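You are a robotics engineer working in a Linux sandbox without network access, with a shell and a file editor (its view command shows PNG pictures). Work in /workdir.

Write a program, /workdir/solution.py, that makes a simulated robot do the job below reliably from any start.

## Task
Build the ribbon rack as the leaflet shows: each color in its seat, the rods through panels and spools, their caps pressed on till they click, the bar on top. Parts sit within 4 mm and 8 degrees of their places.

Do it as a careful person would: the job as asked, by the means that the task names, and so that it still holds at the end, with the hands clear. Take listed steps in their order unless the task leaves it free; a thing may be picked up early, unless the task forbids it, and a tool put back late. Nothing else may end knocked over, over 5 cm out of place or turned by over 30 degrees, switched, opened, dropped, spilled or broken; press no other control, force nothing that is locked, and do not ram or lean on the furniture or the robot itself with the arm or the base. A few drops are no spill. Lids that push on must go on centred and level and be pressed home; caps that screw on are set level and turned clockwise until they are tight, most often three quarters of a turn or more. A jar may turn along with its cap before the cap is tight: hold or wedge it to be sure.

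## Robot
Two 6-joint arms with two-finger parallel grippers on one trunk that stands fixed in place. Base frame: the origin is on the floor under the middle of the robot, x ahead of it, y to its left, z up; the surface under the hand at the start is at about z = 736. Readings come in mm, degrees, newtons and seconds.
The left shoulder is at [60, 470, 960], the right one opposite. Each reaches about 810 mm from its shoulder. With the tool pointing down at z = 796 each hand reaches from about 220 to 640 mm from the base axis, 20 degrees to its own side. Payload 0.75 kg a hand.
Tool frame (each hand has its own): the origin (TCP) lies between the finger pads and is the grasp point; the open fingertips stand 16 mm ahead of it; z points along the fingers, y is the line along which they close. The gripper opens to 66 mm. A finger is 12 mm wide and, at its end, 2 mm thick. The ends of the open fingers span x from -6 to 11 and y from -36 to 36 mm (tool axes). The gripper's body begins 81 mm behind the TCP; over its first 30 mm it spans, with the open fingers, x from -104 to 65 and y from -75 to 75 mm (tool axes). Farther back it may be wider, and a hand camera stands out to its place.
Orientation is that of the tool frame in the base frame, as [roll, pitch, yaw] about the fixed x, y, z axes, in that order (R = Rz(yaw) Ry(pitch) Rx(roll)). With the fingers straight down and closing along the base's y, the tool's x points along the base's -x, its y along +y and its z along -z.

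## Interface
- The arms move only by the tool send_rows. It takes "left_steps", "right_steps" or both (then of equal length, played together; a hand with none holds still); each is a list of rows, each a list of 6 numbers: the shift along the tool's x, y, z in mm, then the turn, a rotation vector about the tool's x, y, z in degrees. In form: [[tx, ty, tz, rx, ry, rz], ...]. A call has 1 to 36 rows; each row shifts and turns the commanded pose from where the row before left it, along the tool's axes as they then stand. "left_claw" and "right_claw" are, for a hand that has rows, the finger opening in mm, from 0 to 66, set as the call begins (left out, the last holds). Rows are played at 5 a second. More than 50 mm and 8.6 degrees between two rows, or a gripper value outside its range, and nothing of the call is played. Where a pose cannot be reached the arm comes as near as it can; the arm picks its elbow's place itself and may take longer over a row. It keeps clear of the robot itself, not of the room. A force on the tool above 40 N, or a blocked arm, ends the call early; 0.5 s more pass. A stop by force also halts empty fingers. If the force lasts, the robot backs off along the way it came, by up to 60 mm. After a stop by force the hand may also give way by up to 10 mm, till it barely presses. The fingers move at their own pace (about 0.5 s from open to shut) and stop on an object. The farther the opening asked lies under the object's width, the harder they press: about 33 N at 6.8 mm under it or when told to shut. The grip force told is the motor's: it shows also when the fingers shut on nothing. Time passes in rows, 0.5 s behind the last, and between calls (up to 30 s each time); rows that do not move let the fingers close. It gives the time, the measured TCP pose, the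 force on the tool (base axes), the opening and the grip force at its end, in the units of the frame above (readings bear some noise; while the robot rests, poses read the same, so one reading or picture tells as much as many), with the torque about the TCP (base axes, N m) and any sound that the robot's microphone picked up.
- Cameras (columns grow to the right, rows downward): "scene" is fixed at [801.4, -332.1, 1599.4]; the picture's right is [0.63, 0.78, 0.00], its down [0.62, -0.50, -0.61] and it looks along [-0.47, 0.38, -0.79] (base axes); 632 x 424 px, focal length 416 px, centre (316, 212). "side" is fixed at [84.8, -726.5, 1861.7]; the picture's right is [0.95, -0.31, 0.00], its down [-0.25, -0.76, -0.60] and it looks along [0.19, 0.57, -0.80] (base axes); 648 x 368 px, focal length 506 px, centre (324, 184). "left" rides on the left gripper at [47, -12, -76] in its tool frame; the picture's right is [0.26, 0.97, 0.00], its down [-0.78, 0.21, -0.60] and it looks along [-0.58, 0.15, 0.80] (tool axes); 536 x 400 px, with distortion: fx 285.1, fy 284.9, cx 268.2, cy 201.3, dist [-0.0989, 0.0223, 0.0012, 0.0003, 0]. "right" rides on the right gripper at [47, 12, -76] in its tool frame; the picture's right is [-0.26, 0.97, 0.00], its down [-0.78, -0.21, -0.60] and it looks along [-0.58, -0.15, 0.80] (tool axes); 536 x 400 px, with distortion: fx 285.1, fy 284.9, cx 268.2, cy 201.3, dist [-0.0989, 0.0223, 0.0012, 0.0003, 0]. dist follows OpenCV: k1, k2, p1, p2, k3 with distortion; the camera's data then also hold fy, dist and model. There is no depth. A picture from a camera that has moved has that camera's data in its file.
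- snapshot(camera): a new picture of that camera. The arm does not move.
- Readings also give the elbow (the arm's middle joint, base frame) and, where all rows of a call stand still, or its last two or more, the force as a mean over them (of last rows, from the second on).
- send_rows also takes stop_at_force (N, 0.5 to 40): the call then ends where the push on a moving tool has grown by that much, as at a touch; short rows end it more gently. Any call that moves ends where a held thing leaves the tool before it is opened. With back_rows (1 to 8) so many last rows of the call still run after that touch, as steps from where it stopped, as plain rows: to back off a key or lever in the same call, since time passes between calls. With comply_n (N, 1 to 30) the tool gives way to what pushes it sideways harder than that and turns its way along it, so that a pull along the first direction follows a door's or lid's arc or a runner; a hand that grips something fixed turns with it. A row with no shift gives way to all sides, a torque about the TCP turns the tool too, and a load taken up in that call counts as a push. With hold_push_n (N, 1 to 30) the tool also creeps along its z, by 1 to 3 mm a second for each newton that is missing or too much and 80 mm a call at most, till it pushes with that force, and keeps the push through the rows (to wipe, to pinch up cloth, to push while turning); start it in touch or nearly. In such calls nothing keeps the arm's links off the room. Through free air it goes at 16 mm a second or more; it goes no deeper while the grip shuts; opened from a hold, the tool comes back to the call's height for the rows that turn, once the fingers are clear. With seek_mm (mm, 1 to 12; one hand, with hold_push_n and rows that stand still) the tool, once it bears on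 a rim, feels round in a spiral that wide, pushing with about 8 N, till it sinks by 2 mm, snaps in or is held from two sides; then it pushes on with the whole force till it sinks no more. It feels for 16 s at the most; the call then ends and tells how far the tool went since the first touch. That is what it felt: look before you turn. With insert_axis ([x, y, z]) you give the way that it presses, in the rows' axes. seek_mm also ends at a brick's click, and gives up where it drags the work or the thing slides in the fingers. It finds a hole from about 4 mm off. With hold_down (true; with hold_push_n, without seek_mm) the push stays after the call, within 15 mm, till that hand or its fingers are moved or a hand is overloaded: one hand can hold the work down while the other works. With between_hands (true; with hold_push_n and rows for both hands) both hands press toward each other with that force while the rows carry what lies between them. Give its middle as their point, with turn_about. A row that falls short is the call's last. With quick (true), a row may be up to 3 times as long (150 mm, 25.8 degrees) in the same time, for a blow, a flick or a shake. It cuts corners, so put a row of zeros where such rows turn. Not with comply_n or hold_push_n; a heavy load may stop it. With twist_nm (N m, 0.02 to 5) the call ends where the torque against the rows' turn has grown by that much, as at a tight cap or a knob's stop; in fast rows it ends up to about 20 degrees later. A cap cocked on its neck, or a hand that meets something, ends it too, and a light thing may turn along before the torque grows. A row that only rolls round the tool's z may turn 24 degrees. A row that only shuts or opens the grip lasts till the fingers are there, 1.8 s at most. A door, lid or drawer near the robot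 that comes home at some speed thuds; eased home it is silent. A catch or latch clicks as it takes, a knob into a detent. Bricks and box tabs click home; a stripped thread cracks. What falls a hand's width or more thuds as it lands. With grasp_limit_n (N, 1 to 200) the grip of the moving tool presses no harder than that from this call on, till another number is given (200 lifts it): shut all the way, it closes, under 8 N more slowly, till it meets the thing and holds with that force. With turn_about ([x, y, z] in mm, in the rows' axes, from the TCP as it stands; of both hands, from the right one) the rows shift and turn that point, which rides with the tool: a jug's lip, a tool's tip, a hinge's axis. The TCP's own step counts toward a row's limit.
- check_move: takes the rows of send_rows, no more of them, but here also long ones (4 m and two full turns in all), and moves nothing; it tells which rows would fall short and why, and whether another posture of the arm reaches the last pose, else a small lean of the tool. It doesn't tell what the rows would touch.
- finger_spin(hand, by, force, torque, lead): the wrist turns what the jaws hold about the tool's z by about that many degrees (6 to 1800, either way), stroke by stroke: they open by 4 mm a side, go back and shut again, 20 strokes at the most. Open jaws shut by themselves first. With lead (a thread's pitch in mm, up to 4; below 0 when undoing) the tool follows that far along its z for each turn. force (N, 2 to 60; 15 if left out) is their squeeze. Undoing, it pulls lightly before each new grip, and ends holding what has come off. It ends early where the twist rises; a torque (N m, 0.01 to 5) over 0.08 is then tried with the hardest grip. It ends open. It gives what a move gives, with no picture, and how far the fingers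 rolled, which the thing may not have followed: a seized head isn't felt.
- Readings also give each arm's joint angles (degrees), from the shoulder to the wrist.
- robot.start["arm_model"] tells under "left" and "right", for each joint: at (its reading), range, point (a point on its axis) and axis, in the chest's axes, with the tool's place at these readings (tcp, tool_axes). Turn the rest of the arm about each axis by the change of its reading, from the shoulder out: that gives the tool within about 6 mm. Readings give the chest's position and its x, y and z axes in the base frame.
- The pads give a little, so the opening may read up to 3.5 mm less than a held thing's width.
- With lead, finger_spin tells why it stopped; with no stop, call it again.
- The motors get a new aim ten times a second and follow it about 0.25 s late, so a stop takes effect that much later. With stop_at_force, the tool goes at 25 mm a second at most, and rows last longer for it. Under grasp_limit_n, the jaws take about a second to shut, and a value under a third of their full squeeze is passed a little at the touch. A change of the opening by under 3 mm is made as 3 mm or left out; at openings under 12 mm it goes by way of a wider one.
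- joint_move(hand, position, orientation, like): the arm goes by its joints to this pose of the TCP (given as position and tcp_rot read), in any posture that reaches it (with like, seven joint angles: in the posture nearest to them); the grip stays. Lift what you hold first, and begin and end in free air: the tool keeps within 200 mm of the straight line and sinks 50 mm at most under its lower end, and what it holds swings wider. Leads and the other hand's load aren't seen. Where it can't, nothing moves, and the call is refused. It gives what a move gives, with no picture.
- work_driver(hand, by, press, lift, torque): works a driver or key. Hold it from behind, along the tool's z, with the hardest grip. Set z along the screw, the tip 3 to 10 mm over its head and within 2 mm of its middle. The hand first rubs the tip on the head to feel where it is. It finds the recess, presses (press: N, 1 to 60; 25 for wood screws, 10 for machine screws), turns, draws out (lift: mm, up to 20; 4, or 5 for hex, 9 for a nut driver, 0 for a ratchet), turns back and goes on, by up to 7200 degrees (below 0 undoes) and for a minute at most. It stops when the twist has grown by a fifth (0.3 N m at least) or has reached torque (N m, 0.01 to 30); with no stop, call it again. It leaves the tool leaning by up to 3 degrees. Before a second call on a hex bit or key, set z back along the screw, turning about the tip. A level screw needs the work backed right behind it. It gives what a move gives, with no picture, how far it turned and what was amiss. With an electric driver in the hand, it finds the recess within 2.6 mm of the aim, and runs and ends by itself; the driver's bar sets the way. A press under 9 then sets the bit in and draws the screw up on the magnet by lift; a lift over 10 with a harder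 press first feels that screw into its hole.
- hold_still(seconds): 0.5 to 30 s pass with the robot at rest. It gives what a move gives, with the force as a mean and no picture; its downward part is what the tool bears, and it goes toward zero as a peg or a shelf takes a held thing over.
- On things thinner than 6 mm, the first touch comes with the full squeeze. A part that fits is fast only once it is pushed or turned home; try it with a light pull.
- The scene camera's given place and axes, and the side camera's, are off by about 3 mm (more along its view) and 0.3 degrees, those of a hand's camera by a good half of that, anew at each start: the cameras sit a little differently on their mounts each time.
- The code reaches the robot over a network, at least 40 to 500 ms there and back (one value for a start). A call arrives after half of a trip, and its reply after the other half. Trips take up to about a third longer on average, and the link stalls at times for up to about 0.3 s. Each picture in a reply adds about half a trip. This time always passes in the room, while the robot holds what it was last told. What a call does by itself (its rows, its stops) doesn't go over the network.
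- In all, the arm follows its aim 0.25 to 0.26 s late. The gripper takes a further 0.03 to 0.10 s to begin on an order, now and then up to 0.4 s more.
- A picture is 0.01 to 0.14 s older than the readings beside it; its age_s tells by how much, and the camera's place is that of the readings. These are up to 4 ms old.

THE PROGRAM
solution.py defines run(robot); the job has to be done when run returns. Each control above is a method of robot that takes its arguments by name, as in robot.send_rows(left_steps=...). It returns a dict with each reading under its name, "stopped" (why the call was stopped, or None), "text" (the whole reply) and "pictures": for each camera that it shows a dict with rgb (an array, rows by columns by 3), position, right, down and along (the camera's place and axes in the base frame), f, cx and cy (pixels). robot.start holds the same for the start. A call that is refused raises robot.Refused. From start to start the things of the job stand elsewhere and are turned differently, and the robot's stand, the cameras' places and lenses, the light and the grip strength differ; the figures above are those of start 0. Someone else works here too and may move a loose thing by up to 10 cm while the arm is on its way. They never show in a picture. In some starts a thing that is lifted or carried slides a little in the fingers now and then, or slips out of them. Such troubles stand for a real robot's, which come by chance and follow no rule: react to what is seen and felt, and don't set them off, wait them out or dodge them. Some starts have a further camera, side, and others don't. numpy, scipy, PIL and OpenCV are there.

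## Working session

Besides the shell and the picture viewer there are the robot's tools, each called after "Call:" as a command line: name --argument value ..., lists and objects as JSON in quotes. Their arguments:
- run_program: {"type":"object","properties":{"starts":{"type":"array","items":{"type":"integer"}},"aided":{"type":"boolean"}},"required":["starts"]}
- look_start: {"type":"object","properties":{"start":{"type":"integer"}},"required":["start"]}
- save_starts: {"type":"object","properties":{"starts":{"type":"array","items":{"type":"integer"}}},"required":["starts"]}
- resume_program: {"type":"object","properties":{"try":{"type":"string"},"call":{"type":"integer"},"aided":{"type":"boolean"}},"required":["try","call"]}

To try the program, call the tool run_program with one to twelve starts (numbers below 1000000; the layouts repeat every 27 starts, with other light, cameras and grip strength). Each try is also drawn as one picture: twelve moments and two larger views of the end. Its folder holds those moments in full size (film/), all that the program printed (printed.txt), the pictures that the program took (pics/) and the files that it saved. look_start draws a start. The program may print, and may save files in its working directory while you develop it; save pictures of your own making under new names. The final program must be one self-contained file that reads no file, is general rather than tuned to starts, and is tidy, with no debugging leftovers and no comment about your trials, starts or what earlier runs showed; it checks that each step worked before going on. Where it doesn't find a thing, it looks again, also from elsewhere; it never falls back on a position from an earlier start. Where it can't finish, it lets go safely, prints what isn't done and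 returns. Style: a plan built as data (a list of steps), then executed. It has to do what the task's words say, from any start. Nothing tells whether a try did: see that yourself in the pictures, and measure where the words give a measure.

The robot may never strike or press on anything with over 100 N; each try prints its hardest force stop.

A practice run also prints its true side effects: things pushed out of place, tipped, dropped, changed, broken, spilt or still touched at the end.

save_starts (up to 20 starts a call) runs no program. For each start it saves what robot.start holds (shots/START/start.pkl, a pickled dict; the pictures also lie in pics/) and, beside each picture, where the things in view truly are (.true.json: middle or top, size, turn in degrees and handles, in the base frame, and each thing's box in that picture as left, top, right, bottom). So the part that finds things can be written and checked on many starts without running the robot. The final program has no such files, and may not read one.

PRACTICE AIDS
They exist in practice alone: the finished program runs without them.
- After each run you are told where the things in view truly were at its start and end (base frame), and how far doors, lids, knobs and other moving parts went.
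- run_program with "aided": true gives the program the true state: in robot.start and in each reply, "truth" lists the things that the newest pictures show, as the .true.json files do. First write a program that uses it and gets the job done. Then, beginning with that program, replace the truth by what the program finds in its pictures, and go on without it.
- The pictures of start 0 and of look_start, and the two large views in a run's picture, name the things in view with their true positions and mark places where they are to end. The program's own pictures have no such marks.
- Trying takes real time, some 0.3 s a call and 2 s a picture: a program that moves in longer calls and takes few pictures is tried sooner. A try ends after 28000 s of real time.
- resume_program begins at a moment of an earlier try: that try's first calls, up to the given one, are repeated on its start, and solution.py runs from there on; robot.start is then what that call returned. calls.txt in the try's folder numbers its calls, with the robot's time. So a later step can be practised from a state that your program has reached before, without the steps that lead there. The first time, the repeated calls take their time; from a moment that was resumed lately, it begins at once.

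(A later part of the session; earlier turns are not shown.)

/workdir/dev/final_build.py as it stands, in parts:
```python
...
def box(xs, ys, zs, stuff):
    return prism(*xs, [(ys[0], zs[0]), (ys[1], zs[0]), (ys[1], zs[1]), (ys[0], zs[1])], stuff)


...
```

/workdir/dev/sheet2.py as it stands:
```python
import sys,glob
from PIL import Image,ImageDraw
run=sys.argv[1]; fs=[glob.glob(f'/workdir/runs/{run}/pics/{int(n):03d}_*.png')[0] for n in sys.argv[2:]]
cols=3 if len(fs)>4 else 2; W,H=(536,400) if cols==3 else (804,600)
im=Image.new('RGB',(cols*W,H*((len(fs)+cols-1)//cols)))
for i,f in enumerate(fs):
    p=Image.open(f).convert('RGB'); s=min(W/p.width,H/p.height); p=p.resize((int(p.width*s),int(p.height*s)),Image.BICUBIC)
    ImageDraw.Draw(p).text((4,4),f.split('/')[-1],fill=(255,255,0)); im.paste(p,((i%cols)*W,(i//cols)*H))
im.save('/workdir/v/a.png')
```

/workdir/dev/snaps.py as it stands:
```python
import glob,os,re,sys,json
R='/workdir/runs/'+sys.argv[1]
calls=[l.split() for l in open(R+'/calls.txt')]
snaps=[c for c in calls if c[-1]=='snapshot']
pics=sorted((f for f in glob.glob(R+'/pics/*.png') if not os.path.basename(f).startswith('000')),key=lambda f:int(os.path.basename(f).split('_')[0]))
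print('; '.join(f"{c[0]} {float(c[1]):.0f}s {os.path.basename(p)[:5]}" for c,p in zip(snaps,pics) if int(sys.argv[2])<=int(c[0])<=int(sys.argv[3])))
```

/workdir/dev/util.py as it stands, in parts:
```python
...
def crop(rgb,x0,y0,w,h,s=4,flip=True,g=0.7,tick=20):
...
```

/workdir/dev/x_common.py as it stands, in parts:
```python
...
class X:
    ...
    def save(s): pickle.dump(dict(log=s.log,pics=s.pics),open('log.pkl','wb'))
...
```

View /workdir/v/a.png

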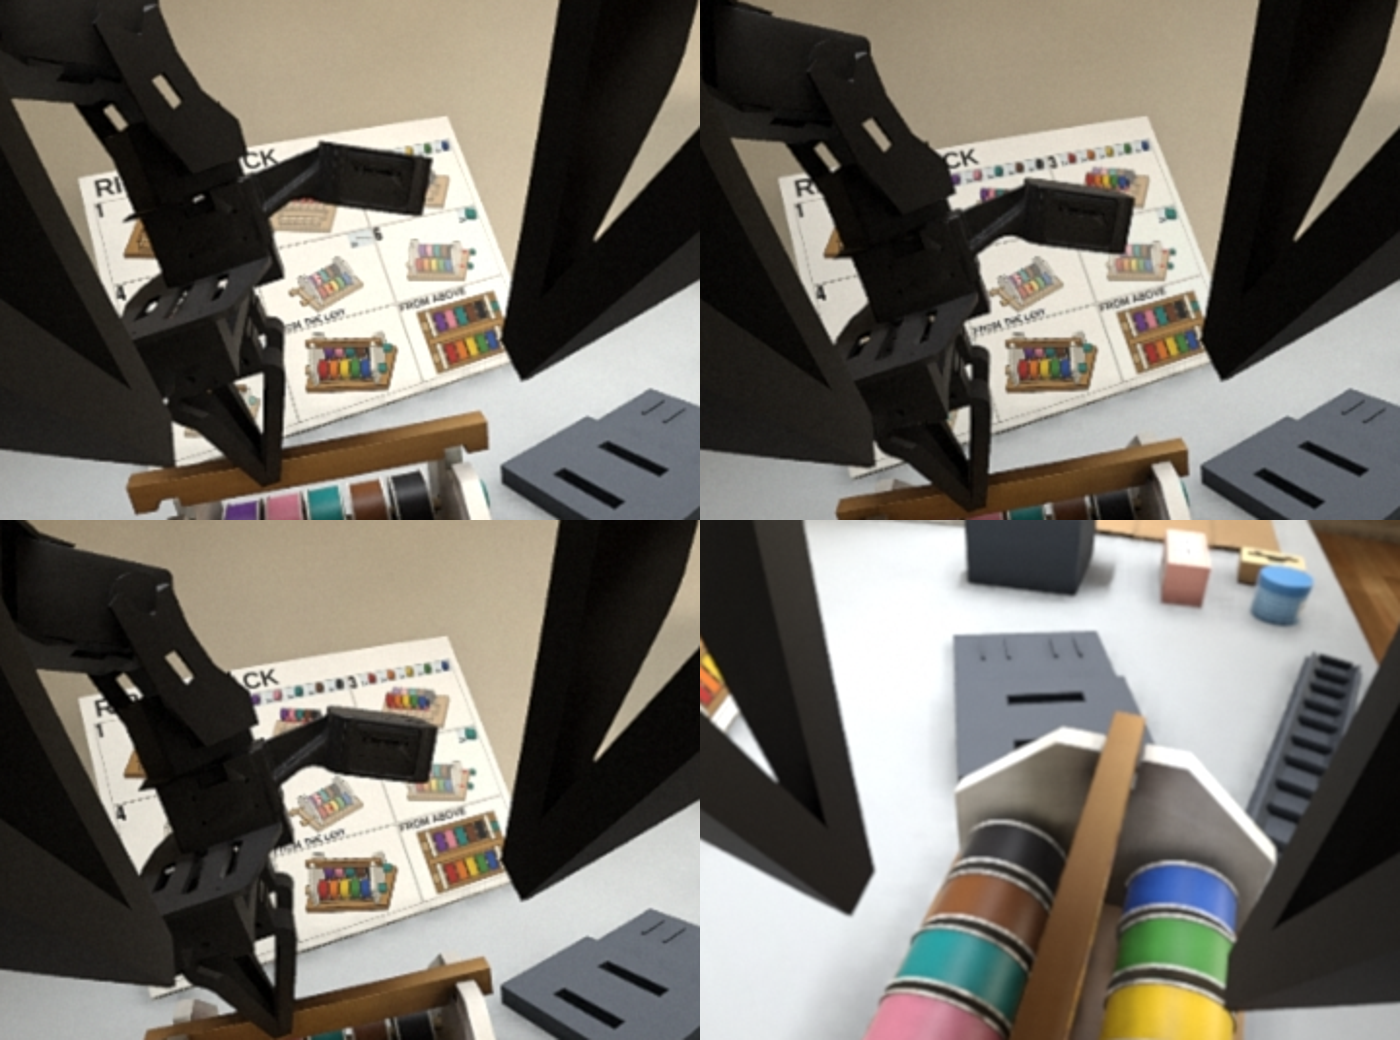

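```bash
cd /workdir && cat dev/mkck.py; python dev/snaps.py 053_start131 480 600; echo; python dev/snaps.py 053_start128 460 577; echo;  python dev/snaps.py 053_start132 225 275; cat dev/src/50_world.py
```

```text
"""mkck.py run look step : checkpoint at a look"""
from lk import *
r,n,k=sys.argv[1],int(sys.argv[2]),int(sys.argv[3]);c,S,w,tr=load(r,n)
_,_,_,d,rest=pickle.load(open(rundir(r)+'/ck%02d.pkl'%k,'rb'))
for h in HANDS:
    D=Drive.__new__(Drive);vars(D).update(d[h]);D.lose_track(w.joints[h]);d[h]=vars(D)
pickle.dump((k,n,vars(w),d,rest),open(rundir(r)+'/ckx.pkl','wb'))
482 860s 530_r; 484 862s 532_r; 490 873s 538_r; 493 880s 542_l; 494 881s 543_r; 496 884s 545_l; 497 884s 546_r; 503 894s 552_l; 504 895s 553_r; 506 897s 555_l; 507 898s 556_r; 510 901s 559_l; 511 902s 560_r; 513 904s 562_l; 514 905s 563_r; 517 908s 566_l; 518 909s 567_r; 523 917s 572_l; 524 918s 573_r; 527 922s 576_l; 528 922s 577_r; 533 930s 583_l; 534 930s 584_r; 541 941s 591_l; 542 941s 592_r; 544 944s 594_l; 545 944s 595_r; 549 950s 599_l; 550 951s 600_r; 553 955s 603_l; 554 955s 604_r; 557 960s 607_l; 558 960s 608_r; 560 962s 610_l; 561 963s 611_r; 567 971s 618_l; 568 972s 619_r; 574 981s 625_l; 575 982s 626_r; 578 985s 629_l; 579 986s 630_r; 584 992s 635_l; 585 993s 636_r; 591 1003s 642_l; 592 1003s 643_r; 595 1007s 646_l; 596 1007s 647_r

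461 898s 508_r; 475 930s 523_r; 477 933s 525_r; 481 941s 529_r; 484 948s 532_l; 485 949s 533_r; 487 952s 535_l; 488 953s 536_r; 494 964s 543_l; 495 965s 544_r; 497 967s 546_l; 498 968s 547_r; 501 973s 550_l; 502 974s 551_r; 508 984s 557_l; 509 985s 558_r; 512 989s 561_l; 513 990s 562_r; 518 997s 567_l; 519 998s 568_r; 525 1007s 575_l; 526 1008s 576_r; 532 1018s 582_l; 533 1018s 583_r; 539 1029s 589_l; 540 1030s 590_r; 543 1034s 593_l; 544 1035s 594_r; 549 1043s 599_l; 550 1044s 600_r; 558 1057s 608_l; 559 1058s 609_r; 561 1061s 612_l; 562 1062s 613_r; 568 1073s 619_l; 569 1074s 620_r; 571 1076s 622_l; 572 1077s 623_r; 576 1085s 627_r

226 476s 262_r; 237 501s 274_s; 238 501s 275_s; 239 502s 276_r; 240 502s 277_l; 243 528s 281_s; 244 529s 282_s; 245 530s 283_r; 246 530s 284_l; 249 557s 287_s; 250 557s 288_s; 251 558s 289_r; 252 558s 290_l; 255 581s 293_s; 256 582s 294_s; 257 582s 295_r; 258 583s 296_l; 261 606s 299_s; 262 606s 300_s; 263 607s 301_r; 264 607s 302_l; 267 632s 305_s; 268 633s 306_s; 269 633s 307_r; 270 634s 308_l; 273 660s 311_s; 274 660s 312_s; 275 661s 313_r
# ---------------------------------------------------------------------------------------------------
# What is known about the room

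def play(mm, degrees):
    """Spreads of a pose along and about its three axes, each given as one number or as three."""
    return np.r_[np.ones(3) * mm, np.ones(3) * DEG * degrees]


CAMERAS = ("left", "right", "scene", "side")
TABLE_HEIGHT = 740.0
ARM_ERROR = np.array([1.3, 1.3, 1.3, 3.5, 3, 3.5, 0.15, 0.2]) * DEG  # joints' zeros; sag per N m of two joints
SEATED = play(0.4, 0.6)
HAND_SLACK, HAND_RATTLE = play(1.2, 0.35), play(0.35, 0.12)


class World:
    """A tree of frames with one Kalman filter over all of them and over the errors of both arms."""

    def __init__(self):
        names = ["table", *HANDS, *(f"{camera} camera" for camera in CAMERAS), *SHAPES]
        self.slot = {name: np.arange(6) + 6 * number for number, name in enumerate(names)}
        self.arm_slot = {hand: np.arange(8) + 6 * len(names) + 8 * number for number, hand in enumerate(HANDS)}
        self.covariance = np.diag(np.r_[np.zeros(6 * len(names)), ARM_ERROR, ARM_ERROR] ** 2)
        self.arm_error = {hand: np.zeros(8) for hand in HANDS}
        self.parent, self.local, self.joints, self.opening = {}, {}, {}, {}
        self.put("table", None, shift(z=TABLE_HEIGHT), play((0, 0, 10), 0))
        for hand in HANDS:
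            self.put(hand, None, np.eye(4), HAND_SLACK)
        for holder, parts in PACKING.items():
            for part, pose in parts.items():
                self.put(part, holder, pose, SEATED)

    def copy(self):
        return copy.deepcopy(self)

    def become(self, other):
        vars(self).update(vars(other.copy()))

    def put(self, name, parent, local, spread):
        """Places a frame anew, forgetting what was known about it."""
        self.parent[name], self.local[name] = parent, local
        self.covariance[self.slot[name]] = self.covariance[:, self.slot[name]] = 0
        self.loosen(name, spread)

    def forget(self, name):
        """Marks a thing as lost. Its local pose then tells where over the table it was last."""
        if name in self.parent:
            self.local[name] = self.pose(name, "table")
            del self.parent[name]

    def swap(self, one, another):
        """Lets two parts of the same shape trade their names."""
        for table in (self.slot, self.parent, self.local):
            table[one], table[another] = table[another], table[one]

    def loosen(self, name, spread, about=np.eye(4)):
        """Allows for a motion of that spread, in the axes of a pose that is given in the frame."""
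        root = adjoint(about) * spread
        self.covariance[np.ix_(self.slot[name], self.slot[name])] += root @ root.T

    def jostle(self, name, mm):
        """Allows for a thing on the table having been pushed by about so much."""
        if self.parent.get(name) == "table":
            level = inverse(self.local[name]) @ shift(*self.local[name][:3, 3])
            self.loosen(name, play((mm, mm, 0), (0, 0, 0.6 * mm)), level)

    def waver(self):
        """Allows for some of the fits so far having been wrong."""
        self.loosen("table", play((0, 0, 1), 0))
        for name in SHAPES:
            self.jostle(name, 4)
        for slot in self.arm_slot.values():
            self.covariance[slot, slot] += (ARM_ERROR / 4) ** 2

    def lineage(self, name):
        """The frame and those that carry it; empty if its place is not known."""
        line = []
        while name in self.parent:
            line.append(name)
            name = self.parent[name]
        return line if name is None else []

    def things(self, within=None):
        """The things whose place is known, or those of them that a frame carries (itself included)."""
        return [name for name in SHAPES if (within or name) in self.lineage(name)]

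    def shape(self, name):
        return finger_shape(round(self.opening[name], 1)) if name in HANDS else SHAPES[name]

    def _error_terms(self, hand, joints):
        return np.c_[np.eye(6), np.diag(gravity_torques(hand, joints))[:, 1:3]]

    def true_joints(self, hand, readings):
        return readings + self._error_terms(hand, readings) @ self.arm_error[hand]

    def readings_for(self, hand, pose):
        """The joint readings at which the tool truly has that pose."""
        true = joints_for(hand, pose @ inverse(self.local[hand]))
        readings = true.copy()
        for _ in range(2):
            readings += true - self.true_joints(hand, readings)
        return readings

    def pose(self, name, seen_from=None):
        pose = np.eye(4)
        for frame in self.lineage(name):
            pose = self.local[frame] @ pose
            if frame in HANDS:
                pose = tool_pose(frame, self.true_joints(frame, self.joints[frame])) @ pose
        return inverse(self.pose(seen_from)) @ pose if seen_from else pose

    def slopes(self, name):
        """How the frame moves in the base frame with each of the filter's unknowns."""
        slopes = np.zeros((6, len(self.covariance)))
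        for frame in self.lineage(name):
            slopes[:, self.slot[frame]] = adjoint(self.pose(frame))
            if frame in HANDS:
                twists = joint_twists(frame, self.true_joints(frame, self.joints[frame]))
                slopes[:, self.arm_slot[frame]] = twists @ self._error_terms(frame, self.joints[frame])
        return slopes

    def _relative_slopes(self, name, other):
        return adjoint(inverse(self.pose(name))) @ (self.slopes(name) - self.slopes(other))

    def doubt(self, name, other):
        """The spread in mm of a frame's place as seen from another."""
        slopes = self._relative_slopes(name, other)[:3]
        return np.sqrt(np.trace(slopes @ self.covariance @ slopes.T))

    def _redefine(self, name, rows):
        change = np.eye(len(self.covariance))
        change[self.slot[name]] = rows
        self.covariance = change @ self.covariance @ change.T

    def hand_over(self, name, parent, symmetry=np.eye(4)):
        """From now on the thing moves with that parent. Its frame may be turned by one of its symmetries."""
        self._redefine(name, adjoint(inverse(symmetry)) @ self._relative_slopes(name, parent))
        self.local[name] = self.pose(name, parent) @ symmetry
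        self.parent[name] = parent

    def read_arm(self, hand, joints, opening):
        """Takes new readings. The farther the arm went, the less of the hand's known slack still holds."""
        way = np.linalg.norm(joints - self.joints.get(hand, joints))
        self.joints[hand], self.opening[hand] = joints, opening
        if way > 0.25 * DEG:
            kept = np.exp(-way / (60 * DEG))
            self._redefine(hand, kept * np.eye(len(self.covariance))[self.slot[hand]])
            self.local[hand] = from_step(kept * step_between(np.eye(4), self.local[hand]))
            self.loosen(hand, np.sqrt((1 - kept ** 2) * HAND_SLACK ** 2 + HAND_RATTLE ** 2))

    def correct(self, step):
        for name in self.local:
            self.local[name] = self.local[name] @ from_step(step[self.slot[name]])
        for hand in HANDS:
            self.arm_error[hand] = self.arm_error[hand] + step[self.arm_slot[hand]]

    def modes(self, slopes):
        """Independent changes of the unknowns, each of one spread, that span what those slopes can show."""
        values, vectors = np.linalg.eigh(slopes @ self.covariance @ slopes.T)
        shown = values > 1e-5
        return self.covariance @ slopes.T @ vectors[:, shown] / np.sqrt(values[shown])

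    def learn(self, modes, information):
        eye = np.eye(len(information))
        self.covariance = self.covariance - modes @ (eye - np.linalg.inv(eye + information)) @ modes.T

    def tie(self, name, other, pose, spread):
        """Takes in that the frame has that pose in the other one, to within that spread."""
        slopes = self._relative_slopes(name, other) / spread[:, None]
        modes = self.modes(slopes)
        pull = slopes @ modes
        miss = step_between(self.pose(name, other), pose) / spread
        self.correct(modes @ np.linalg.solve(np.eye(modes.shape[1]) + pull.T @ pull, pull.T @ miss))
        self.learn(modes, pull.T @ pull)
```

```bash
cd /workdir && cat dev/src/60_sight.py
```

```text
# ---------------------------------------------------------------------------------------------------
# Seeing

WORK_AREA = np.array([[170, -750], [760, 1000]])
TONES = np.array([[1, 1, 1], [1, 0, -1], [-1, 2, -1]]) / [[3], [2], [4]]  # brightness and two kinds of hue
# The share of an outline that a picture bears out, the share that is in view, the weight of the edges that agree.
Fit = collections.namedtuple("Fit", "match in_view evidence world")


def in_work_area(points):
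    return np.all((points[..., :2] > WORK_AREA[0]) & (points[..., :2] < WORK_AREA[1]), -1)


def grid(low, high, step):
    return np.stack(np.meshgrid(np.arange(low[0], high[0], step), np.arange(low[1], high[1], step)), -1)


TABLE_SPOTS = np.insert(grid(*WORK_AREA, 10).reshape(-1, 2), 2, 0, axis=1)
SPOT_TREE = KDTree(TABLE_SPOTS)


def spots_under(name, pose):
    """Which of TABLE_SPOTS lie under a thing in that pose on the table, or next to it."""
    sides = ConvexHull(apply(pose, SHAPES[name].corners)[:, :2]).equations
    return np.all(TABLE_SPOTS[:, :2] @ sides[:, :2].T + sides[:, 2] < 10, 1)


def fair_shares(stuffs):
    """Weights for samples that give small patches of a colour a say."""
    weights = np.bincount(stuffs)[stuffs] ** -0.5
    return weights / weights.sum()


def surface_samples(pieces, random):
    """Points, normals and stuffs on (shape, pose) pieces that stand on the table, and on the table round them."""
    corners = np.vstack([apply(pose, shape.corners) for shape, pose in pieces])
    middle, size = (corners.min(0) + corners.max(0)) / 2, np.linalg.norm(np.ptp(corners, axis=0)) / 2 + 20
    rays = unit(np.insert(grid((-size, -size), (size, size), 2.5), 2, 3000, axis=-1))
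    flat, found = rays.reshape(-1, 3), []
    for slant, side in ((45, 45), (45, 135), (45, 225), (45, 315), (0, 0)):
        eye = shift(*middle) @ turn(Z, side * DEG) @ turn(X, np.pi - slant * DEG) @ shift(z=-3000)
        depth, owner, stuff, normal = cast([(shape, inverse(eye) @ pose) for shape, pose in pieces], flat)
        depth[owner < 0] = eye[2, 3] / flat[owner < 0, 2]
        samples = np.c_[apply(eye, flat * depth[:, None]), normal @ eye[:3, :3].T + np.outer(owner < 0, Z), stuff]
        found.append(samples[(owner >= 0) & np.isin(stuff, PAINTED)])
    away = cv2.distanceTransform((owner < 0).reshape(rays.shape[:2]).astype(np.uint8), cv2.DIST_L2, 3).ravel()
    found, around = np.vstack(found), samples[(away > 2) & (away < 6)]
    chosen = np.vstack([random.choice(found, 130, p=fair_shares(found[:, 6].astype(int))), random.choice(around, 50)])
    return chosen[:, :3], chosen[:, 3:6], chosen[:, 6].astype(int)


class Sight:
    """Compares one picture with a world, and corrects the world by it."""

    def __init__(self, camera, picture):
        self.frame, self.picture = f"{camera} camera", picture
        self.random = np.random.default_rng(0)
        self.likeness = None

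    def _scene(self, world):
        names = [*HANDS, *world.things()]
        to_camera = inverse(world.pose(self.frame))
        return names, [(world.shape(name), to_camera @ world.pose(name)) for name in names]

    def _outline(self, world, wanted):
        """The outline of the wanted things, which of them each point belongs to, and the points' weights."""
        names, scene = self._scene(world)
        numbers = [names.index(name) for name in wanted]
        outline = Outline(self.picture, scene, numbers, spacing=3)
        member = np.argmax(outline.owner[:, None] == numbers, 1)
        weight = np.where(outline.bold, 0.15, 0.05)
        return outline, member, weight / np.maximum(1, np.bincount(member, weight, len(wanted)) / 25)[member]

    def _window(self, world, names, margin=0):
        """The corners of the part of the picture that those things lie in."""
        pixels = np.vstack([self.picture.project(apply(world.pose(name, self.frame), world.shape(name).corners))
                            for name in names])
        return np.clip([pixels.min(0) - margin, pixels.max(0) + margin], 0, self.picture.size - 1)

    def fit(self, world, wanted):
        """Lays the wanted things' outlines on the picture's edges."""
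        wanted = [name for name in wanted if np.ptp(self._window(world, [name]), axis=0).min() > 2]
        if not wanted:
            return
        own = world.slopes(self.frame)
        to_camera = adjoint(inverse(world.pose(self.frame)))
        motions = np.array([to_camera @ (world.slopes(name) - own) for name in wanted])
        modes = world.modes(np.vstack(motions * np.repeat([1, 100], 3)[:, None]))
        motions, step, information = motions @ modes, np.zeros(modes.shape[1]), None
        for attempt in range(4):
            outline, member, weight = self._outline(world, wanted)
            if len(member) < 12:
                break
            slopes = np.einsum("ni,nij->nj", outline.slopes(), motions[member])
            spread = np.percentile(np.linalg.norm(slopes, axis=1), 80) if attempt == 0 else 1.5
            offsets, worth = outline.search(int(np.clip(3 * spread, 5, 60)))
            offsets += (slopes @ step)[:, None]
            if spread > 2:
                better, information, _ = best_step(slopes, offsets, worth, weight, self.random)
            else:
                better, information, _ = settle(slopes, offsets, worth, weight, step, spread + 0.5)
            world.correct(modes @ (better - step))
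            moved, step = np.abs(slopes @ (better - step)).max(), better
            if moved < 1.5:
                break
        if information is not None:
            world.learn(modes, information)

    def edge_match(self, world, wanted):
        """How well the picture bears out the things' outlines."""
        outline, _, weight = self._outline(world, wanted)
        if not outline.outer.any():
            return Fit(0, 0, 0, world)
        offsets, worth = outline.search(4)
        votes = np.sum(worth * np.exp(-0.5 * (offsets / 1.1) ** 2), 1)
        matched = np.minimum(1, votes / np.where(outline.bold, 0.7, 0.4))
        return Fit(np.average(matched, weights=weight * outline.outer), outline.share_in_view, matched @ weight, world)

    def tried_fit(self, world, name, spread, about=np.eye(4), start=np.zeros(6)):
        """Fits a thing with all on it in a copy of the world, after a step and a loosening in the axes of a pose."""
        trial = world.copy()
        trial.local[name] = rigid(trial.local[name] @ about @ from_step(start) @ inverse(about))
        trial.loosen(name, spread, about)
        self.fit(trial, trial.things(name))
        return self.edge_match(trial, trial.things(name))

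    def _on_level(self, world, pixels, height):
        """Where rays through the pixels meet the level of that height, in the table's frame."""
        eye = world.pose(self.frame, "table")
        rays = self.picture.rays(pixels) @ eye[:3, :3].T
        return eye[:3, 3] + rays * (eye[2, 3] - height) / np.maximum(-rays[..., 2:], 1e-3)

    def _light(self, world):
        """The colour that the table would have at each pixel, shadows included."""
        pixels = grid((4, 4), self.picture.size, 8)
        owner = cast(self._scene(world)[1], self.picture.rays(pixels.reshape(-1, 2)))[1].reshape(pixels.shape[:2])
        beside = cv2.dilate((owner >= len(HANDS)).astype(np.uint8), np.ones((7, 7))) > 0
        region = (beside if beside.sum() > 300 else in_work_area(self._on_level(world, pixels, 0))) & (owner < 0)
        seen = self.picture.colours(pixels) + 1
        sample = seen[region | ~region.any()]
        usual = np.median(sample[sample[:, 2] >= 0.65 * np.percentile(sample[:, 2], 90)], 0)
        shade = np.log(seen / usual)
        grey = np.all(np.abs(shade @ TONES.T + (0.25, 0, 0)) < (0.5, 0.1, 0.05), 2) & (owner < 0)
        sums = cv2.GaussianBlur(np.insert(shade, 3, 1, axis=2) * grey[..., None], (0, 0), 4)
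        return usual * np.exp(cv2.resize(sums[..., :3] / (sums[..., 3:] + 0.05), self.picture.size.tolist()))

    def _likeness(self, world):
        """For each stuff, a map from 0 to 1 of how much each pixel looks like it."""
        if self.likeness is None:
            relative = self.picture.rgb / self._light(world)
            tones = (np.log(relative * TABLE_LEVEL + DARK_LEVEL) @ TONES.T).astype(np.float32)
            costs = []
            for stuff, tone in zip(STUFFS, LOG_COLOURS @ TONES.T):
                hue = np.linalg.norm(tone[1:])
                spread = np.array([0.25 if stuff == "table" else 0.4, 0.04 + 0.22 * hue, 0.025 + 0.08 * hue])
                costs.append((tones - tone.astype(np.float32)) ** 2 @ (0.5 / spread ** 2) + np.log(spread.prod()))
            self.likeness = np.exp(np.minimum(np.min(costs, 0), -1.0) - costs).astype(np.float32)
            for stuff, alike in (("white", "paper"), ("table", "white"), ("paper", "table")):
                own = self.likeness[STUFFS.index(stuff)]
                np.maximum(own, 0.9 * self.likeness[STUFFS.index(alike)], out=own)
        return self.likeness

    def colour_match(self, world, wanted):
        """How well the things' colours are where they should be, and how bare the table is round them (0 to 1)."""
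        names, scene = self._scene(world)
        low, high = self._window(world, wanted, margin=10).astype(int)
        stride = 1 + int(np.sqrt(np.prod(high - low)) / 70)
        pixels = grid(low, high + 1, stride)
        _, owner, stuff, _ = cast(scene, self.picture.rays(pixels.reshape(-1, 2)))
        likeness = self._likeness(world)[stuff, pixels[..., 1].ravel(), pixels[..., 0].ravel()]
        own = np.isin(owner, [names.index(name) for name in wanted])
        away = cv2.distanceTransform((~own).reshape(pixels.shape[:2]).astype(np.uint8), cv2.DIST_L2, 3).ravel()
        own &= np.isin(stuff, PAINTED)
        around = (owner < 0) & (away > 2.5 / stride) & (away < 6 / stride + 1)
        return (likeness[own] @ fair_shares(stuff[own]) if own.any() else 0.0,
                likeness[around].mean() if around.any() else 1.0)

    def bar_shift(self, world):
        """How many more mm of the bar's top would look like wood, were the bar shifted along its length."""
        names, scene = self._scene(world)
        along = np.arange(-BAR_END - 25, BAR_END + 26)
        points = apply(world.pose("bar", self.frame), np.outer(along, X) + 17 * Z)
        pixels, owner = self.picture.project(points), cast(scene, unit(points))[1]
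        in_sight = self.picture.shows(pixels) & (owner == np.where(np.abs(along) < BAR_END, names.index("bar"), -1))
        column, row = np.clip(pixels + 0.5, 0, self.picture.size - 1).astype(int).T
        warmth = np.log((self.picture.rgb[row, column] + 1) / self._light(world)[row, column]) @ TONES[1]
        wooden = np.convolve(in_sight * np.sign(warmth - 0.2), np.abs(along) < BAR_END, "same")
        return wooden.max() - wooden[len(along) // 2]

    def bareness(self, world):
        """For each of TABLE_SPOTS: above 0 if it looks like the bare table, below 0 if not, 0 if it is out of sight."""
        pixels = self.picture.project(apply(world.pose("table", self.frame), TABLE_SPOTS))
        nearest = np.clip(pixels + 0.5, 0, self.picture.size - 1).astype(int)
        in_sight = self.picture.shows(pixels) & (cast(self._scene(world)[1], self.picture.rays(nearest))[1] < 0)
        return in_sight * (cv2.blur(self._likeness(world)[TABLE], (3, 3))[nearest[:, 1], nearest[:, 0]] - 0.6)

    def likely_places(self, world, pieces, odds):
        """Up to three poses on the table for pieces that are not yet in the world, given odds for TABLE_SPOTS."""
        points, normals, stuffs = surface_samples(pieces, self.random)
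        inside = stuffs != TABLE
        pixels = grid((0, 0), self.picture.size, 3)
        likeness, eye = self._likeness(world), world.pose(self.frame, "table")
        _, owner, stuff, _ = cast(self._scene(world)[1], self.picture.rays(pixels.reshape(-1, 2)))
        as_expected = likeness[stuff, pixels[..., 1].ravel(), pixels[..., 0].ravel()] > 0.1
        taken = ((owner >= 0) & (as_expected | (owner < len(HANDS)))).reshape(pixels.shape[:2])

        def scores(places):
            turns = Rotation.from_rotvec(places[:, 2:] * Z).as_matrix().transpose(0, 2, 1)
            at = points @ turns + (places * (1, 1, 0))[:, None]
            facing = np.maximum(np.sum(normals @ turns * unit(eye[:3, 3] - at[:, :1]), -1), 1e-3)
            seen = self.picture.project(apply(inverse(eye), at))
            column, row = np.clip(seen + 0.5, 0, self.picture.size - 1).astype(int).transpose(2, 0, 1)
            good = np.where(self.picture.shows(seen) & ~taken[row // 3, column // 3],
                            likeness[stuffs, row, column], np.where(inside, 0.2, 0.7))
            return (np.average(good[:, inside], 1, facing[:, inside]) * (0.1 + 0.9 * good[:, ~inside].mean(1) ** 2)
                    * in_work_area(places) * odds[SPOT_TREE.query(places * (1, 1, 0))[1]])

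        def turned_round(places):
            across = points[:, 0].min() + points[:, 0].max()
            return places + np.c_[across * np.cos(places[:, 2]), across * np.sin(places[:, 2]), [np.pi] * len(places)]

        seeds = []
        for sample in np.flatnonzero(inside)[:24]:
            spots = self._on_level(world, pixels, points[sample, 2])
            worth = likeness[stuffs[sample], ::3, ::3] ** 2 * (in_work_area(spots) & ~taken) + 1e-9
            spots = self.random.choice(spots.reshape(-1, 3), 300, p=worth.ravel() / worth.sum())
            turns = Rotation.from_rotvec(self.random.uniform(-np.pi, np.pi, (300, 1)) * Z)
            seeds.append(np.c_[(spots - turns.apply(points[sample]))[:, :2], turns.as_rotvec()[:, 2]])
        places, lever = np.vstack(seeds), np.array([1, 1, np.abs(points[:, :2]).max()])
        values = scores(places)
        for count, scatter in ((400, 14), (300, 10), (200, 8), (100, 6), (100, 4), (60, 3)):
            places = places[np.argsort(-values)[:count]]
            places[count // 2:] = turned_round(places[:count // 2])
            tries = places + np.insert(self.random.normal(0, scatter, (9, count, 3)), 0, 0, axis=0) / lever
            tried = scores(tries.reshape(-1, 3)).reshape(10, count)
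            places, values = tries[tried.argmax(0), np.arange(count)], tried.max(0)
        best = []
        while len(best) < 3 and values.max() > 0.15:
            place = places[values.argmax()]
            best.append(shift(*place[:2]) @ turn(Z, place[2]))
            values[(np.linalg.norm((places - place)[:, :2], axis=1) < 35) & (np.cos(places[:, 2] - place[2]) > 0.8)] = 0
        return best

    def supposing(self, world, name, pose, propped=False):
        """A copy of the world that has the thing in about that pose on the table, or propped up over it."""
        guess = world.copy()
        guess.put(name, "table", pose, play(0, 0))
        guess.loosen(name, play((80, 80, 0), (0, 0, 20)) + propped * play(12 * Z, (12, 12, 0)),
                     inverse(pose) @ shift(*pose[:3, 3]))
        guess.tie(name, self.frame, guess.pose(name, self.frame), play(12, 8))
        return guess

    def guesses(self, world, name, restings, homes, odds):
        """Copies of the world that have the thing somewhere on the table, or in one of its (holder, pose) homes."""
        for resting in restings:
            pieces = [(SHAPES[name], resting)] + [(SHAPES[part], resting @ world.local[part])
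                                                  for part in SHAPES if world.parent.get(part) == name]
            for place in self.likely_places(world, pieces, odds):
                yield self.supposing(world, name, place @ resting)
        for (holder, pose), spread in itertools.product(homes, (SEATED, play(4, 6))):
            if world.lineage(holder):
                guess = world.copy()
                guess.put(name, holder, pose, free_play(name, spread))
                yield guess

    def judge(self, guess, name):
        """Fits a thing in a guessed world, and tells how well the picture bears it out (0 to 1)."""
        self.fit(guess, guess.things(name))
        edges, in_view, *_ = self.edge_match(guess, guess.things(name))
        colours, bare = self.colour_match(guess, guess.things(name))
        return edges * colours * (bare ** 2 * in_view if guess.parent[name] == "table" else min(1, 3 * in_view))
```

```bash
cd /workdir && cat > dev/sheet3.py <<'E'
import sys,glob
from PIL import Image,ImageDraw
run=sys.argv[1]; box=tuple(map(int,sys.argv[2].split(','))); fs=[glob.glob(f'/workdir/runs/{run}/pics/{int(n):03d}_*.png')[0] for n in sys.argv[3:]]
W=700;H=int(W*(box[3]-box[1])/(box[2]-box[0]))
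im=Image.new('RGB',(2*W,H*((len(fs)+1)//2)))
for i,f in enumerate(fs):
    p=Image.open(f).convert('RGB')
    if 'left' in f or 'right' in f: p=p.rotate(180)
    p=p.crop(box).resize((W,H),Image.BICUBIC).point(lambda v:255*(v/255)**.75)
    ImageDraw.Draw(p).text((4,4),f.split('/')[-1],fill=(255,255,0)); im.paste(p,((i%2)*W,(i//2)*H))
im.save('/workdir/v/a.png')
E
python dev/sheet3.py 053_start131 60,170,476,400 555 562 583 591 618 642
```

```text
(no output)
```

View /workdir/v/a.png

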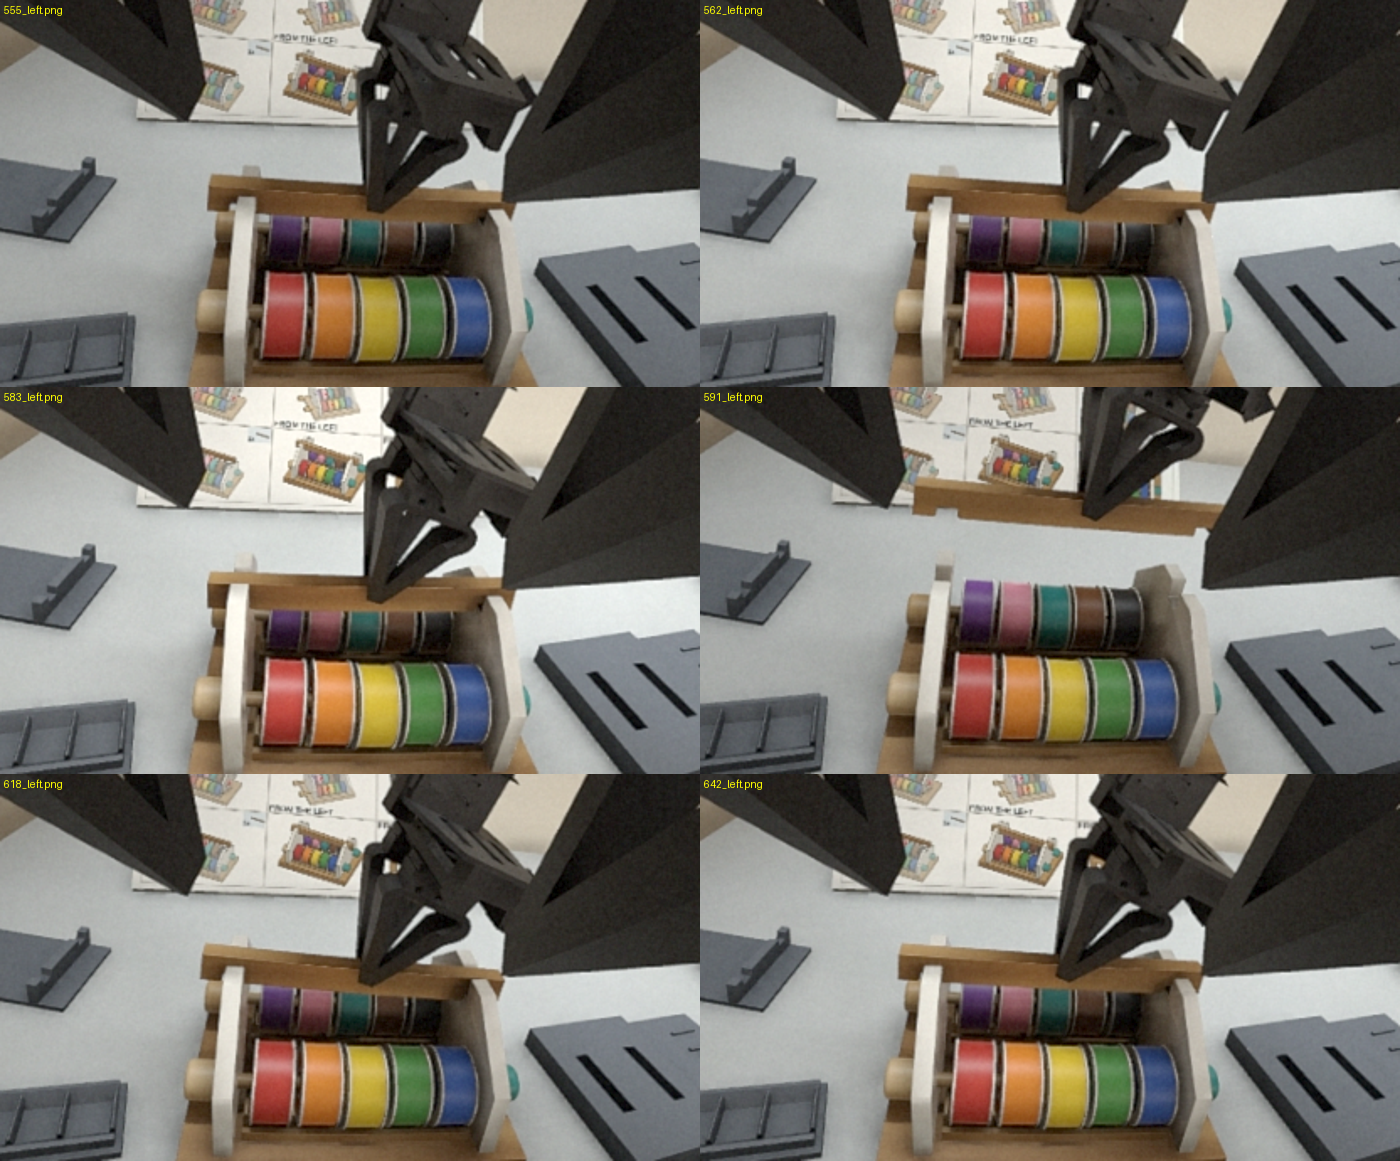

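```bash
cd /workdir/runs && python - <<'E'
import glob,re,os
import numpy as np
for f in sorted(glob.glob('03[1-9]*/log.txt')+glob.glob('04*/log.txt')):
    L=open(f).read()
    if 'STEP 17' not in L: continue
    L=L[L.index('STEP 17'):]
    st=re.findall(r'stage -0.50 \[(.*?)\] \[(.*?)\]',L)
    s8=re.findall(r'stage 8 \[(.*?)\] \[(.*?)\]',L)
    se=re.findall(r'seated bar \[(.*?)\] (\S+)',L)
    if not st or not se: continue
    o,a=[np.array(x.split(),float) for x in st[-1]];o8,a8=[np.array(x.split(),float) for x in s8[0]];z=np.array(se[-1][0].split(),float)
    print(f[:11],'n',len(st),'| 8: x %.1f z %.1f tilt %.1f | last: x %.1f z %.1f tilt %.1f top %.1f | seated x %.1f z %.1f ang %s'%(o8[0],o8[2],a8[1],o[0],o[2],a[1],o[2]+abs(a[1])*1.32,z[0],z[2],se[-1][1]))
E
```

```text
031_start29 n 3 | 8: x -0.8 z 7.5 tilt -0.0 | last: x 1.1 z -4.3 tilt -2.7 top -0.7 | seated x -0.3 z -0.2 ang 0.40
031_start39 n 1 | 8: x 0.9 z 7.1 tilt -0.2 | last: x 1.3 z 0.5 tilt -0.4 top 1.0 | seated x 0.4 z 0.0 ang 0.71
031_start40 n 1 | 8: x 0.4 z 8.0 tilt -0.1 | last: x 0.8 z 0.3 tilt -0.1 top 0.4 | seated x 0.1 z 0.1 ang 1.25
031_start41 n 1 | 8: x -0.2 z 7.7 tilt 0.2 | last: x 0.3 z -0.2 tilt -0.0 top -0.1 | seated x 0.2 z 0.8 ang 0.80
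031_start44 n 2 | 8: x 1.2 z 8.5 tilt -0.3 | last: x 0.6 z 0.7 tilt -0.3 top 1.0 | seated x 0.1 z 0.1 ang 1.02
031_start46 n 1 | 8: x -1.0 z 8.2 tilt 0.4 | last: x 1.0 z 0.3 tilt -0.3 top 0.7 | seated x 0.2 z 0.2 ang 1.44
031_start47 n 1 | 8: x 0.8 z 6.9 tilt -0.1 | last: x 0.2 z 0.1 tilt -0.0 top 0.1 | seated x 0.2 z 0.1 ang 0.38
031_start48 n 1 | 8: x -0.0 z 7.3 tilt -0.1 | last: x 0.5 z -0.0 tilt -0.3 top 0.3 | seated x 0.3 z 0.4 ang 0.58
031_start49 n 1 | 8: x -0.1 z 8.1 tilt 0.1 | last: x 0.3 z 0.1 tilt -0.1 top 0.2 | seated x 0.2 z 0.4 ang 0.39
031_start84 n 1 | 8: x 0.1 z 7.8 tilt 0.1 | last: x 0.6 z 0.1 tilt -0.1 top 0.2 | seated x 0.1 z 0.1 ang 0.82
032_start45 n 1 | 8: x -0.7 z 7.7 tilt 0.2 | last: x -1.0 z 0.8 tilt 0.2 top 1.1 | seated x -0.3 z -0.1 ang 1.00
033_start35 n 1 | 8: x 0.3 z 8.5 tilt 0.5 | last: x 1.1 z 0.7 tilt 0.1 top 0.8 | seated x 0.1 z 0.3 ang 0.73
034_start51 n 2 | 8: x 1.4 z 8.4 tilt 0.2 | last: x -0.2 z 0.4 tilt -0.1 top 0.5 | seated x 0.1 z 0.1 ang 0.42
034_start52 n 1 | 8: x 3.3 z 2.7 tilt -0.5 | last: x -2.9 z 1.8 tilt 0.5 top 2.5 | seated x -0.1 z 0.4 ang 0.45
034_start53 n 1 | 8: x 1.0 z 6.1 tilt 0.4 | last: x -0.1 z 1.4 tilt 0.4 top 1.9 | seated x -0.1 z 0.0 ang 2.08
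034_start55 n 1 | 8: x 0.7 z 9.4 tilt 0.0 | last: x -0.3 z 1.4 tilt 0.1 top 1.6 | seated x 0.1 z 0.1 ang 0.66
034_start56 n 1 | 8: x -0.5 z 10.5 tilt 0.1 | last: x 0.3 z 1.2 tilt 0.1 top 1.4 | seated x 0.0 z -0.2 ang 0.34
034_start57 n 1 | 8: x -0.1 z 8.1 tilt 0.0 | last: x -0.2 z 1.9 tilt 0.6 top 2.7 | seated x 0.2 z 0.1 ang 1.06
034_start58 n 1 | 8: x 0.2 z 7.9 tilt -0.2 | last: x 0.6 z 0.6 tilt -0.0 top 0.6 | seated x 0.6 z 0.1 ang 1.42
034_start59 n 1 | 8: x -1.1 z 6.0 tilt 0.1 | last: x 0.9 z 0.8 tilt 0.2 top 1.1 | seated x 0.2 z 0.3 ang 1.42
034_start60 n 1 | 8: x -1.2 z 8.0 tilt -0.1 | last: x -0.2 z 0.4 tilt -0.0 top 0.5 | seated x 0.2 z 0.0 ang 0.35
034_start61 n 1 | 8: x 0.1 z 7.4 tilt -0.1 | last: x 0.5 z 0.5 tilt -0.2 top 0.7 | seated x 0.2 z 0.6 ang 0.27
034_start62 n 1 | 8: x -0.2 z 7.5 tilt -0.1 | last: x 1.3 z 0.2 tilt 0.1 top 0.2 | seated x 0.1 z 0.2 ang 1.07
035_start63 n 1 | 8: x -0.9 z 5.8 tilt 0.2 | last: x 0.3 z 0.6 tilt -0.1 top 0.7 | seated x 0.6 z 0.4 ang 1.54
041_start51 n 1 | 8: x 0.8 z 8.6 tilt -0.3 | last: x 0.0 z 0.4 tilt 0.1 top 0.6 | seated x 0.1 z 0.3 ang 1.09
043_start57 n 3 | 8: x -0.1 z 7.4 tilt 0.2 | last: x 0.1 z -0.4 tilt -0.4 top 0.1 | seated x 0.3 z 0.1 ang 2.84
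045_start52 n 1 | 8: x -0.3 z 6.3 tilt -0.1 | last: x 1.0 z 0.7 tilt -0.2 top 1.0 | seated x 0.1 z -0.1 ang 1.28
046_start56 n 1 | 8: x 0.7 z 8.1 tilt 0.4 | last: x -0.8 z 2.7 tilt 0.3 top 3.1 | seated x 0.0 z -0.1 ang 0.52
047_start64 n 1 | 8: x -0.0 z 7.8 tilt -0.2 | last: x 0.1 z 0.1 tilt 0.1 top 0.2 | seated x 0.1 z 0.1 ang 1.18
047_start65 n 1 | 8: x 0.2 z 6.6 tilt 0.1 | last: x 0.5 z 0.5 tilt -0.1 top 0.7 | seated x 0.4 z 0.3 ang 1.19
047_start66 n 1 | 8: x -0.3 z 9.4 tilt 0.0 | last: x -0.2 z 0.9 tilt 0.2 top 1.2 | seated x -0.1 z 0.2 ang 0.71
047_start67 n 2 | 8: x 1.3 z 11.2 tilt -1.0 | last: x 1.1 z 1.1 tilt -1.6 top 3.3 | seated x 0.0 z 0.0 ang 0.48
047_start68 n 2 | 8: x 2.2 z 9.0 tilt -1.5 | last: x -0.3 z 0.3 tilt -0.1 top 0.5 | seated x 0.2 z 0.3 ang 0.68
047_start69 n 1 | 8: x -1.1 z 6.6 tilt -0.1 | last: x -0.4 z 0.2 tilt -0.0 top 0.2 | seated x 0.0 z 0.3 ang 0.93
047_start70 n 1 | 8: x 0.5 z 8.9 tilt -0.1 | last: x 0.6 z 0.4 tilt -0.3 top 0.8 | seated x 0.2 z 0.1 ang 0.59
047_start71 n 1 | 8: x 1.9 z 8.1 tilt -0.4 | last: x 1.2 z 0.7 tilt -0.3 top 1.0 | seated x 0.1 z 0.1 ang 1.11
047_start72 n 1 | 8: x 0.4 z 7.1 tilt 0.1 | last: x -0.3 z 0.5 tilt 0.1 top 0.7 | seated x 0.2 z -0.0 ang 0.27
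047_start73 n 32 | 8: x 0.3 z 7.8 tilt -0.4 | last: x 3.8 z 6.5 tilt -0.1 top 6.6 | seated x -0.2 z 0.2 ang 1.12
047_start74 n 9 | 8: x -0.3 z 9.6 tilt 0.4 | last: x -0.5 z 1.2 tilt 0.3 top 1.6 | seated x -0.2 z 0.4 ang 1.01
047_start75 n 1 | 8: x 0.3 z 7.7 tilt -0.1 | last: x 1.1 z 0.4 tilt 0.1 top 0.6 | seated x 0.1 z 0.0 ang 1.02
048_start73 n 5 | 8: x -1.6 z 10.9 tilt 1.1 | last: x -0.4 z 0.3 tilt 0.1 top 0.5 | seated x 0.2 z 0.3 ang 0.63
```

```bash
cd /workdir && for a in "053_start131 462 484" "053_start128 456 477" "053_start136 478 498"; do set -- $a; echo $1; sed -n "$2,$3p" runs/$1/calls.txt | awk '{printf "%s:%s:%s ", $1,$2,substr($4,1,4)}'; echo; done; python dev/snaps.py 052_start127 440 500; python dev/sheet2.py 053_start132 274 276 283 289
```

```text
053_start131
462:822.8:send 463:822.8:snap 464:824.5:send 465:826.5:send 466:828.1:send 467:831.0:send 468:831.1:snap 469:835.5:send 470:835.6:snap 471:837.9:send 472:837.9:snap 473:840.0:send 474:842.5:send 475:842.6:snap 476:844.8:send 477:847.2:send 478:849.6:send 479:849.7:snap 480:854.9:send 481:859.7:send 482:859.7:snap 483:862.4:send 484:862.4:snap 
053_start128
456:890.8:snap 457:893.3:send 458:893.5:snap 459:896.1:send 460:898.2:send 461:898.4:snap 462:901.2:send 463:903.1:send 464:905.0:send 465:907.0:send 466:908.9:send 467:910.6:send 468:913.1:send 469:915.2:send 470:917.0:send 471:919.5:send 472:922.0:send 473:927.1:send 474:930.2:send 475:930.4:snap 476:933.1:send 477:933.3:snap 
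053_start136
478:1016.6:send 479:1017.0:snap 480:1019.7:send 481:1022.0:send 482:1022.4:snap 483:1025.3:send 484:1027.4:send 485:1029.5:send 486:1031.8:send 487:1033.8:send 488:1036.1:send 489:1038.8:send 490:1040.7:send 491:1042.5:send 492:1045.2:send 493:1047.1:send 494:1052.2:send 495:1055.7:send 496:1056.0:snap 497:1058.8:send 498:1059.2:snap 
442 972s 491_r; 458 1008s 508_r; 460 1012s 510_r; 465 1022s 515_r; 467 1028s 517_l; 469 1031s 520_l; 473 1040s 524_r; 475 1043s 526_r; 478 1048s 529_r; 492 1082s 543_r; 494 1086s 545_r; 498 1094s 550_r
```

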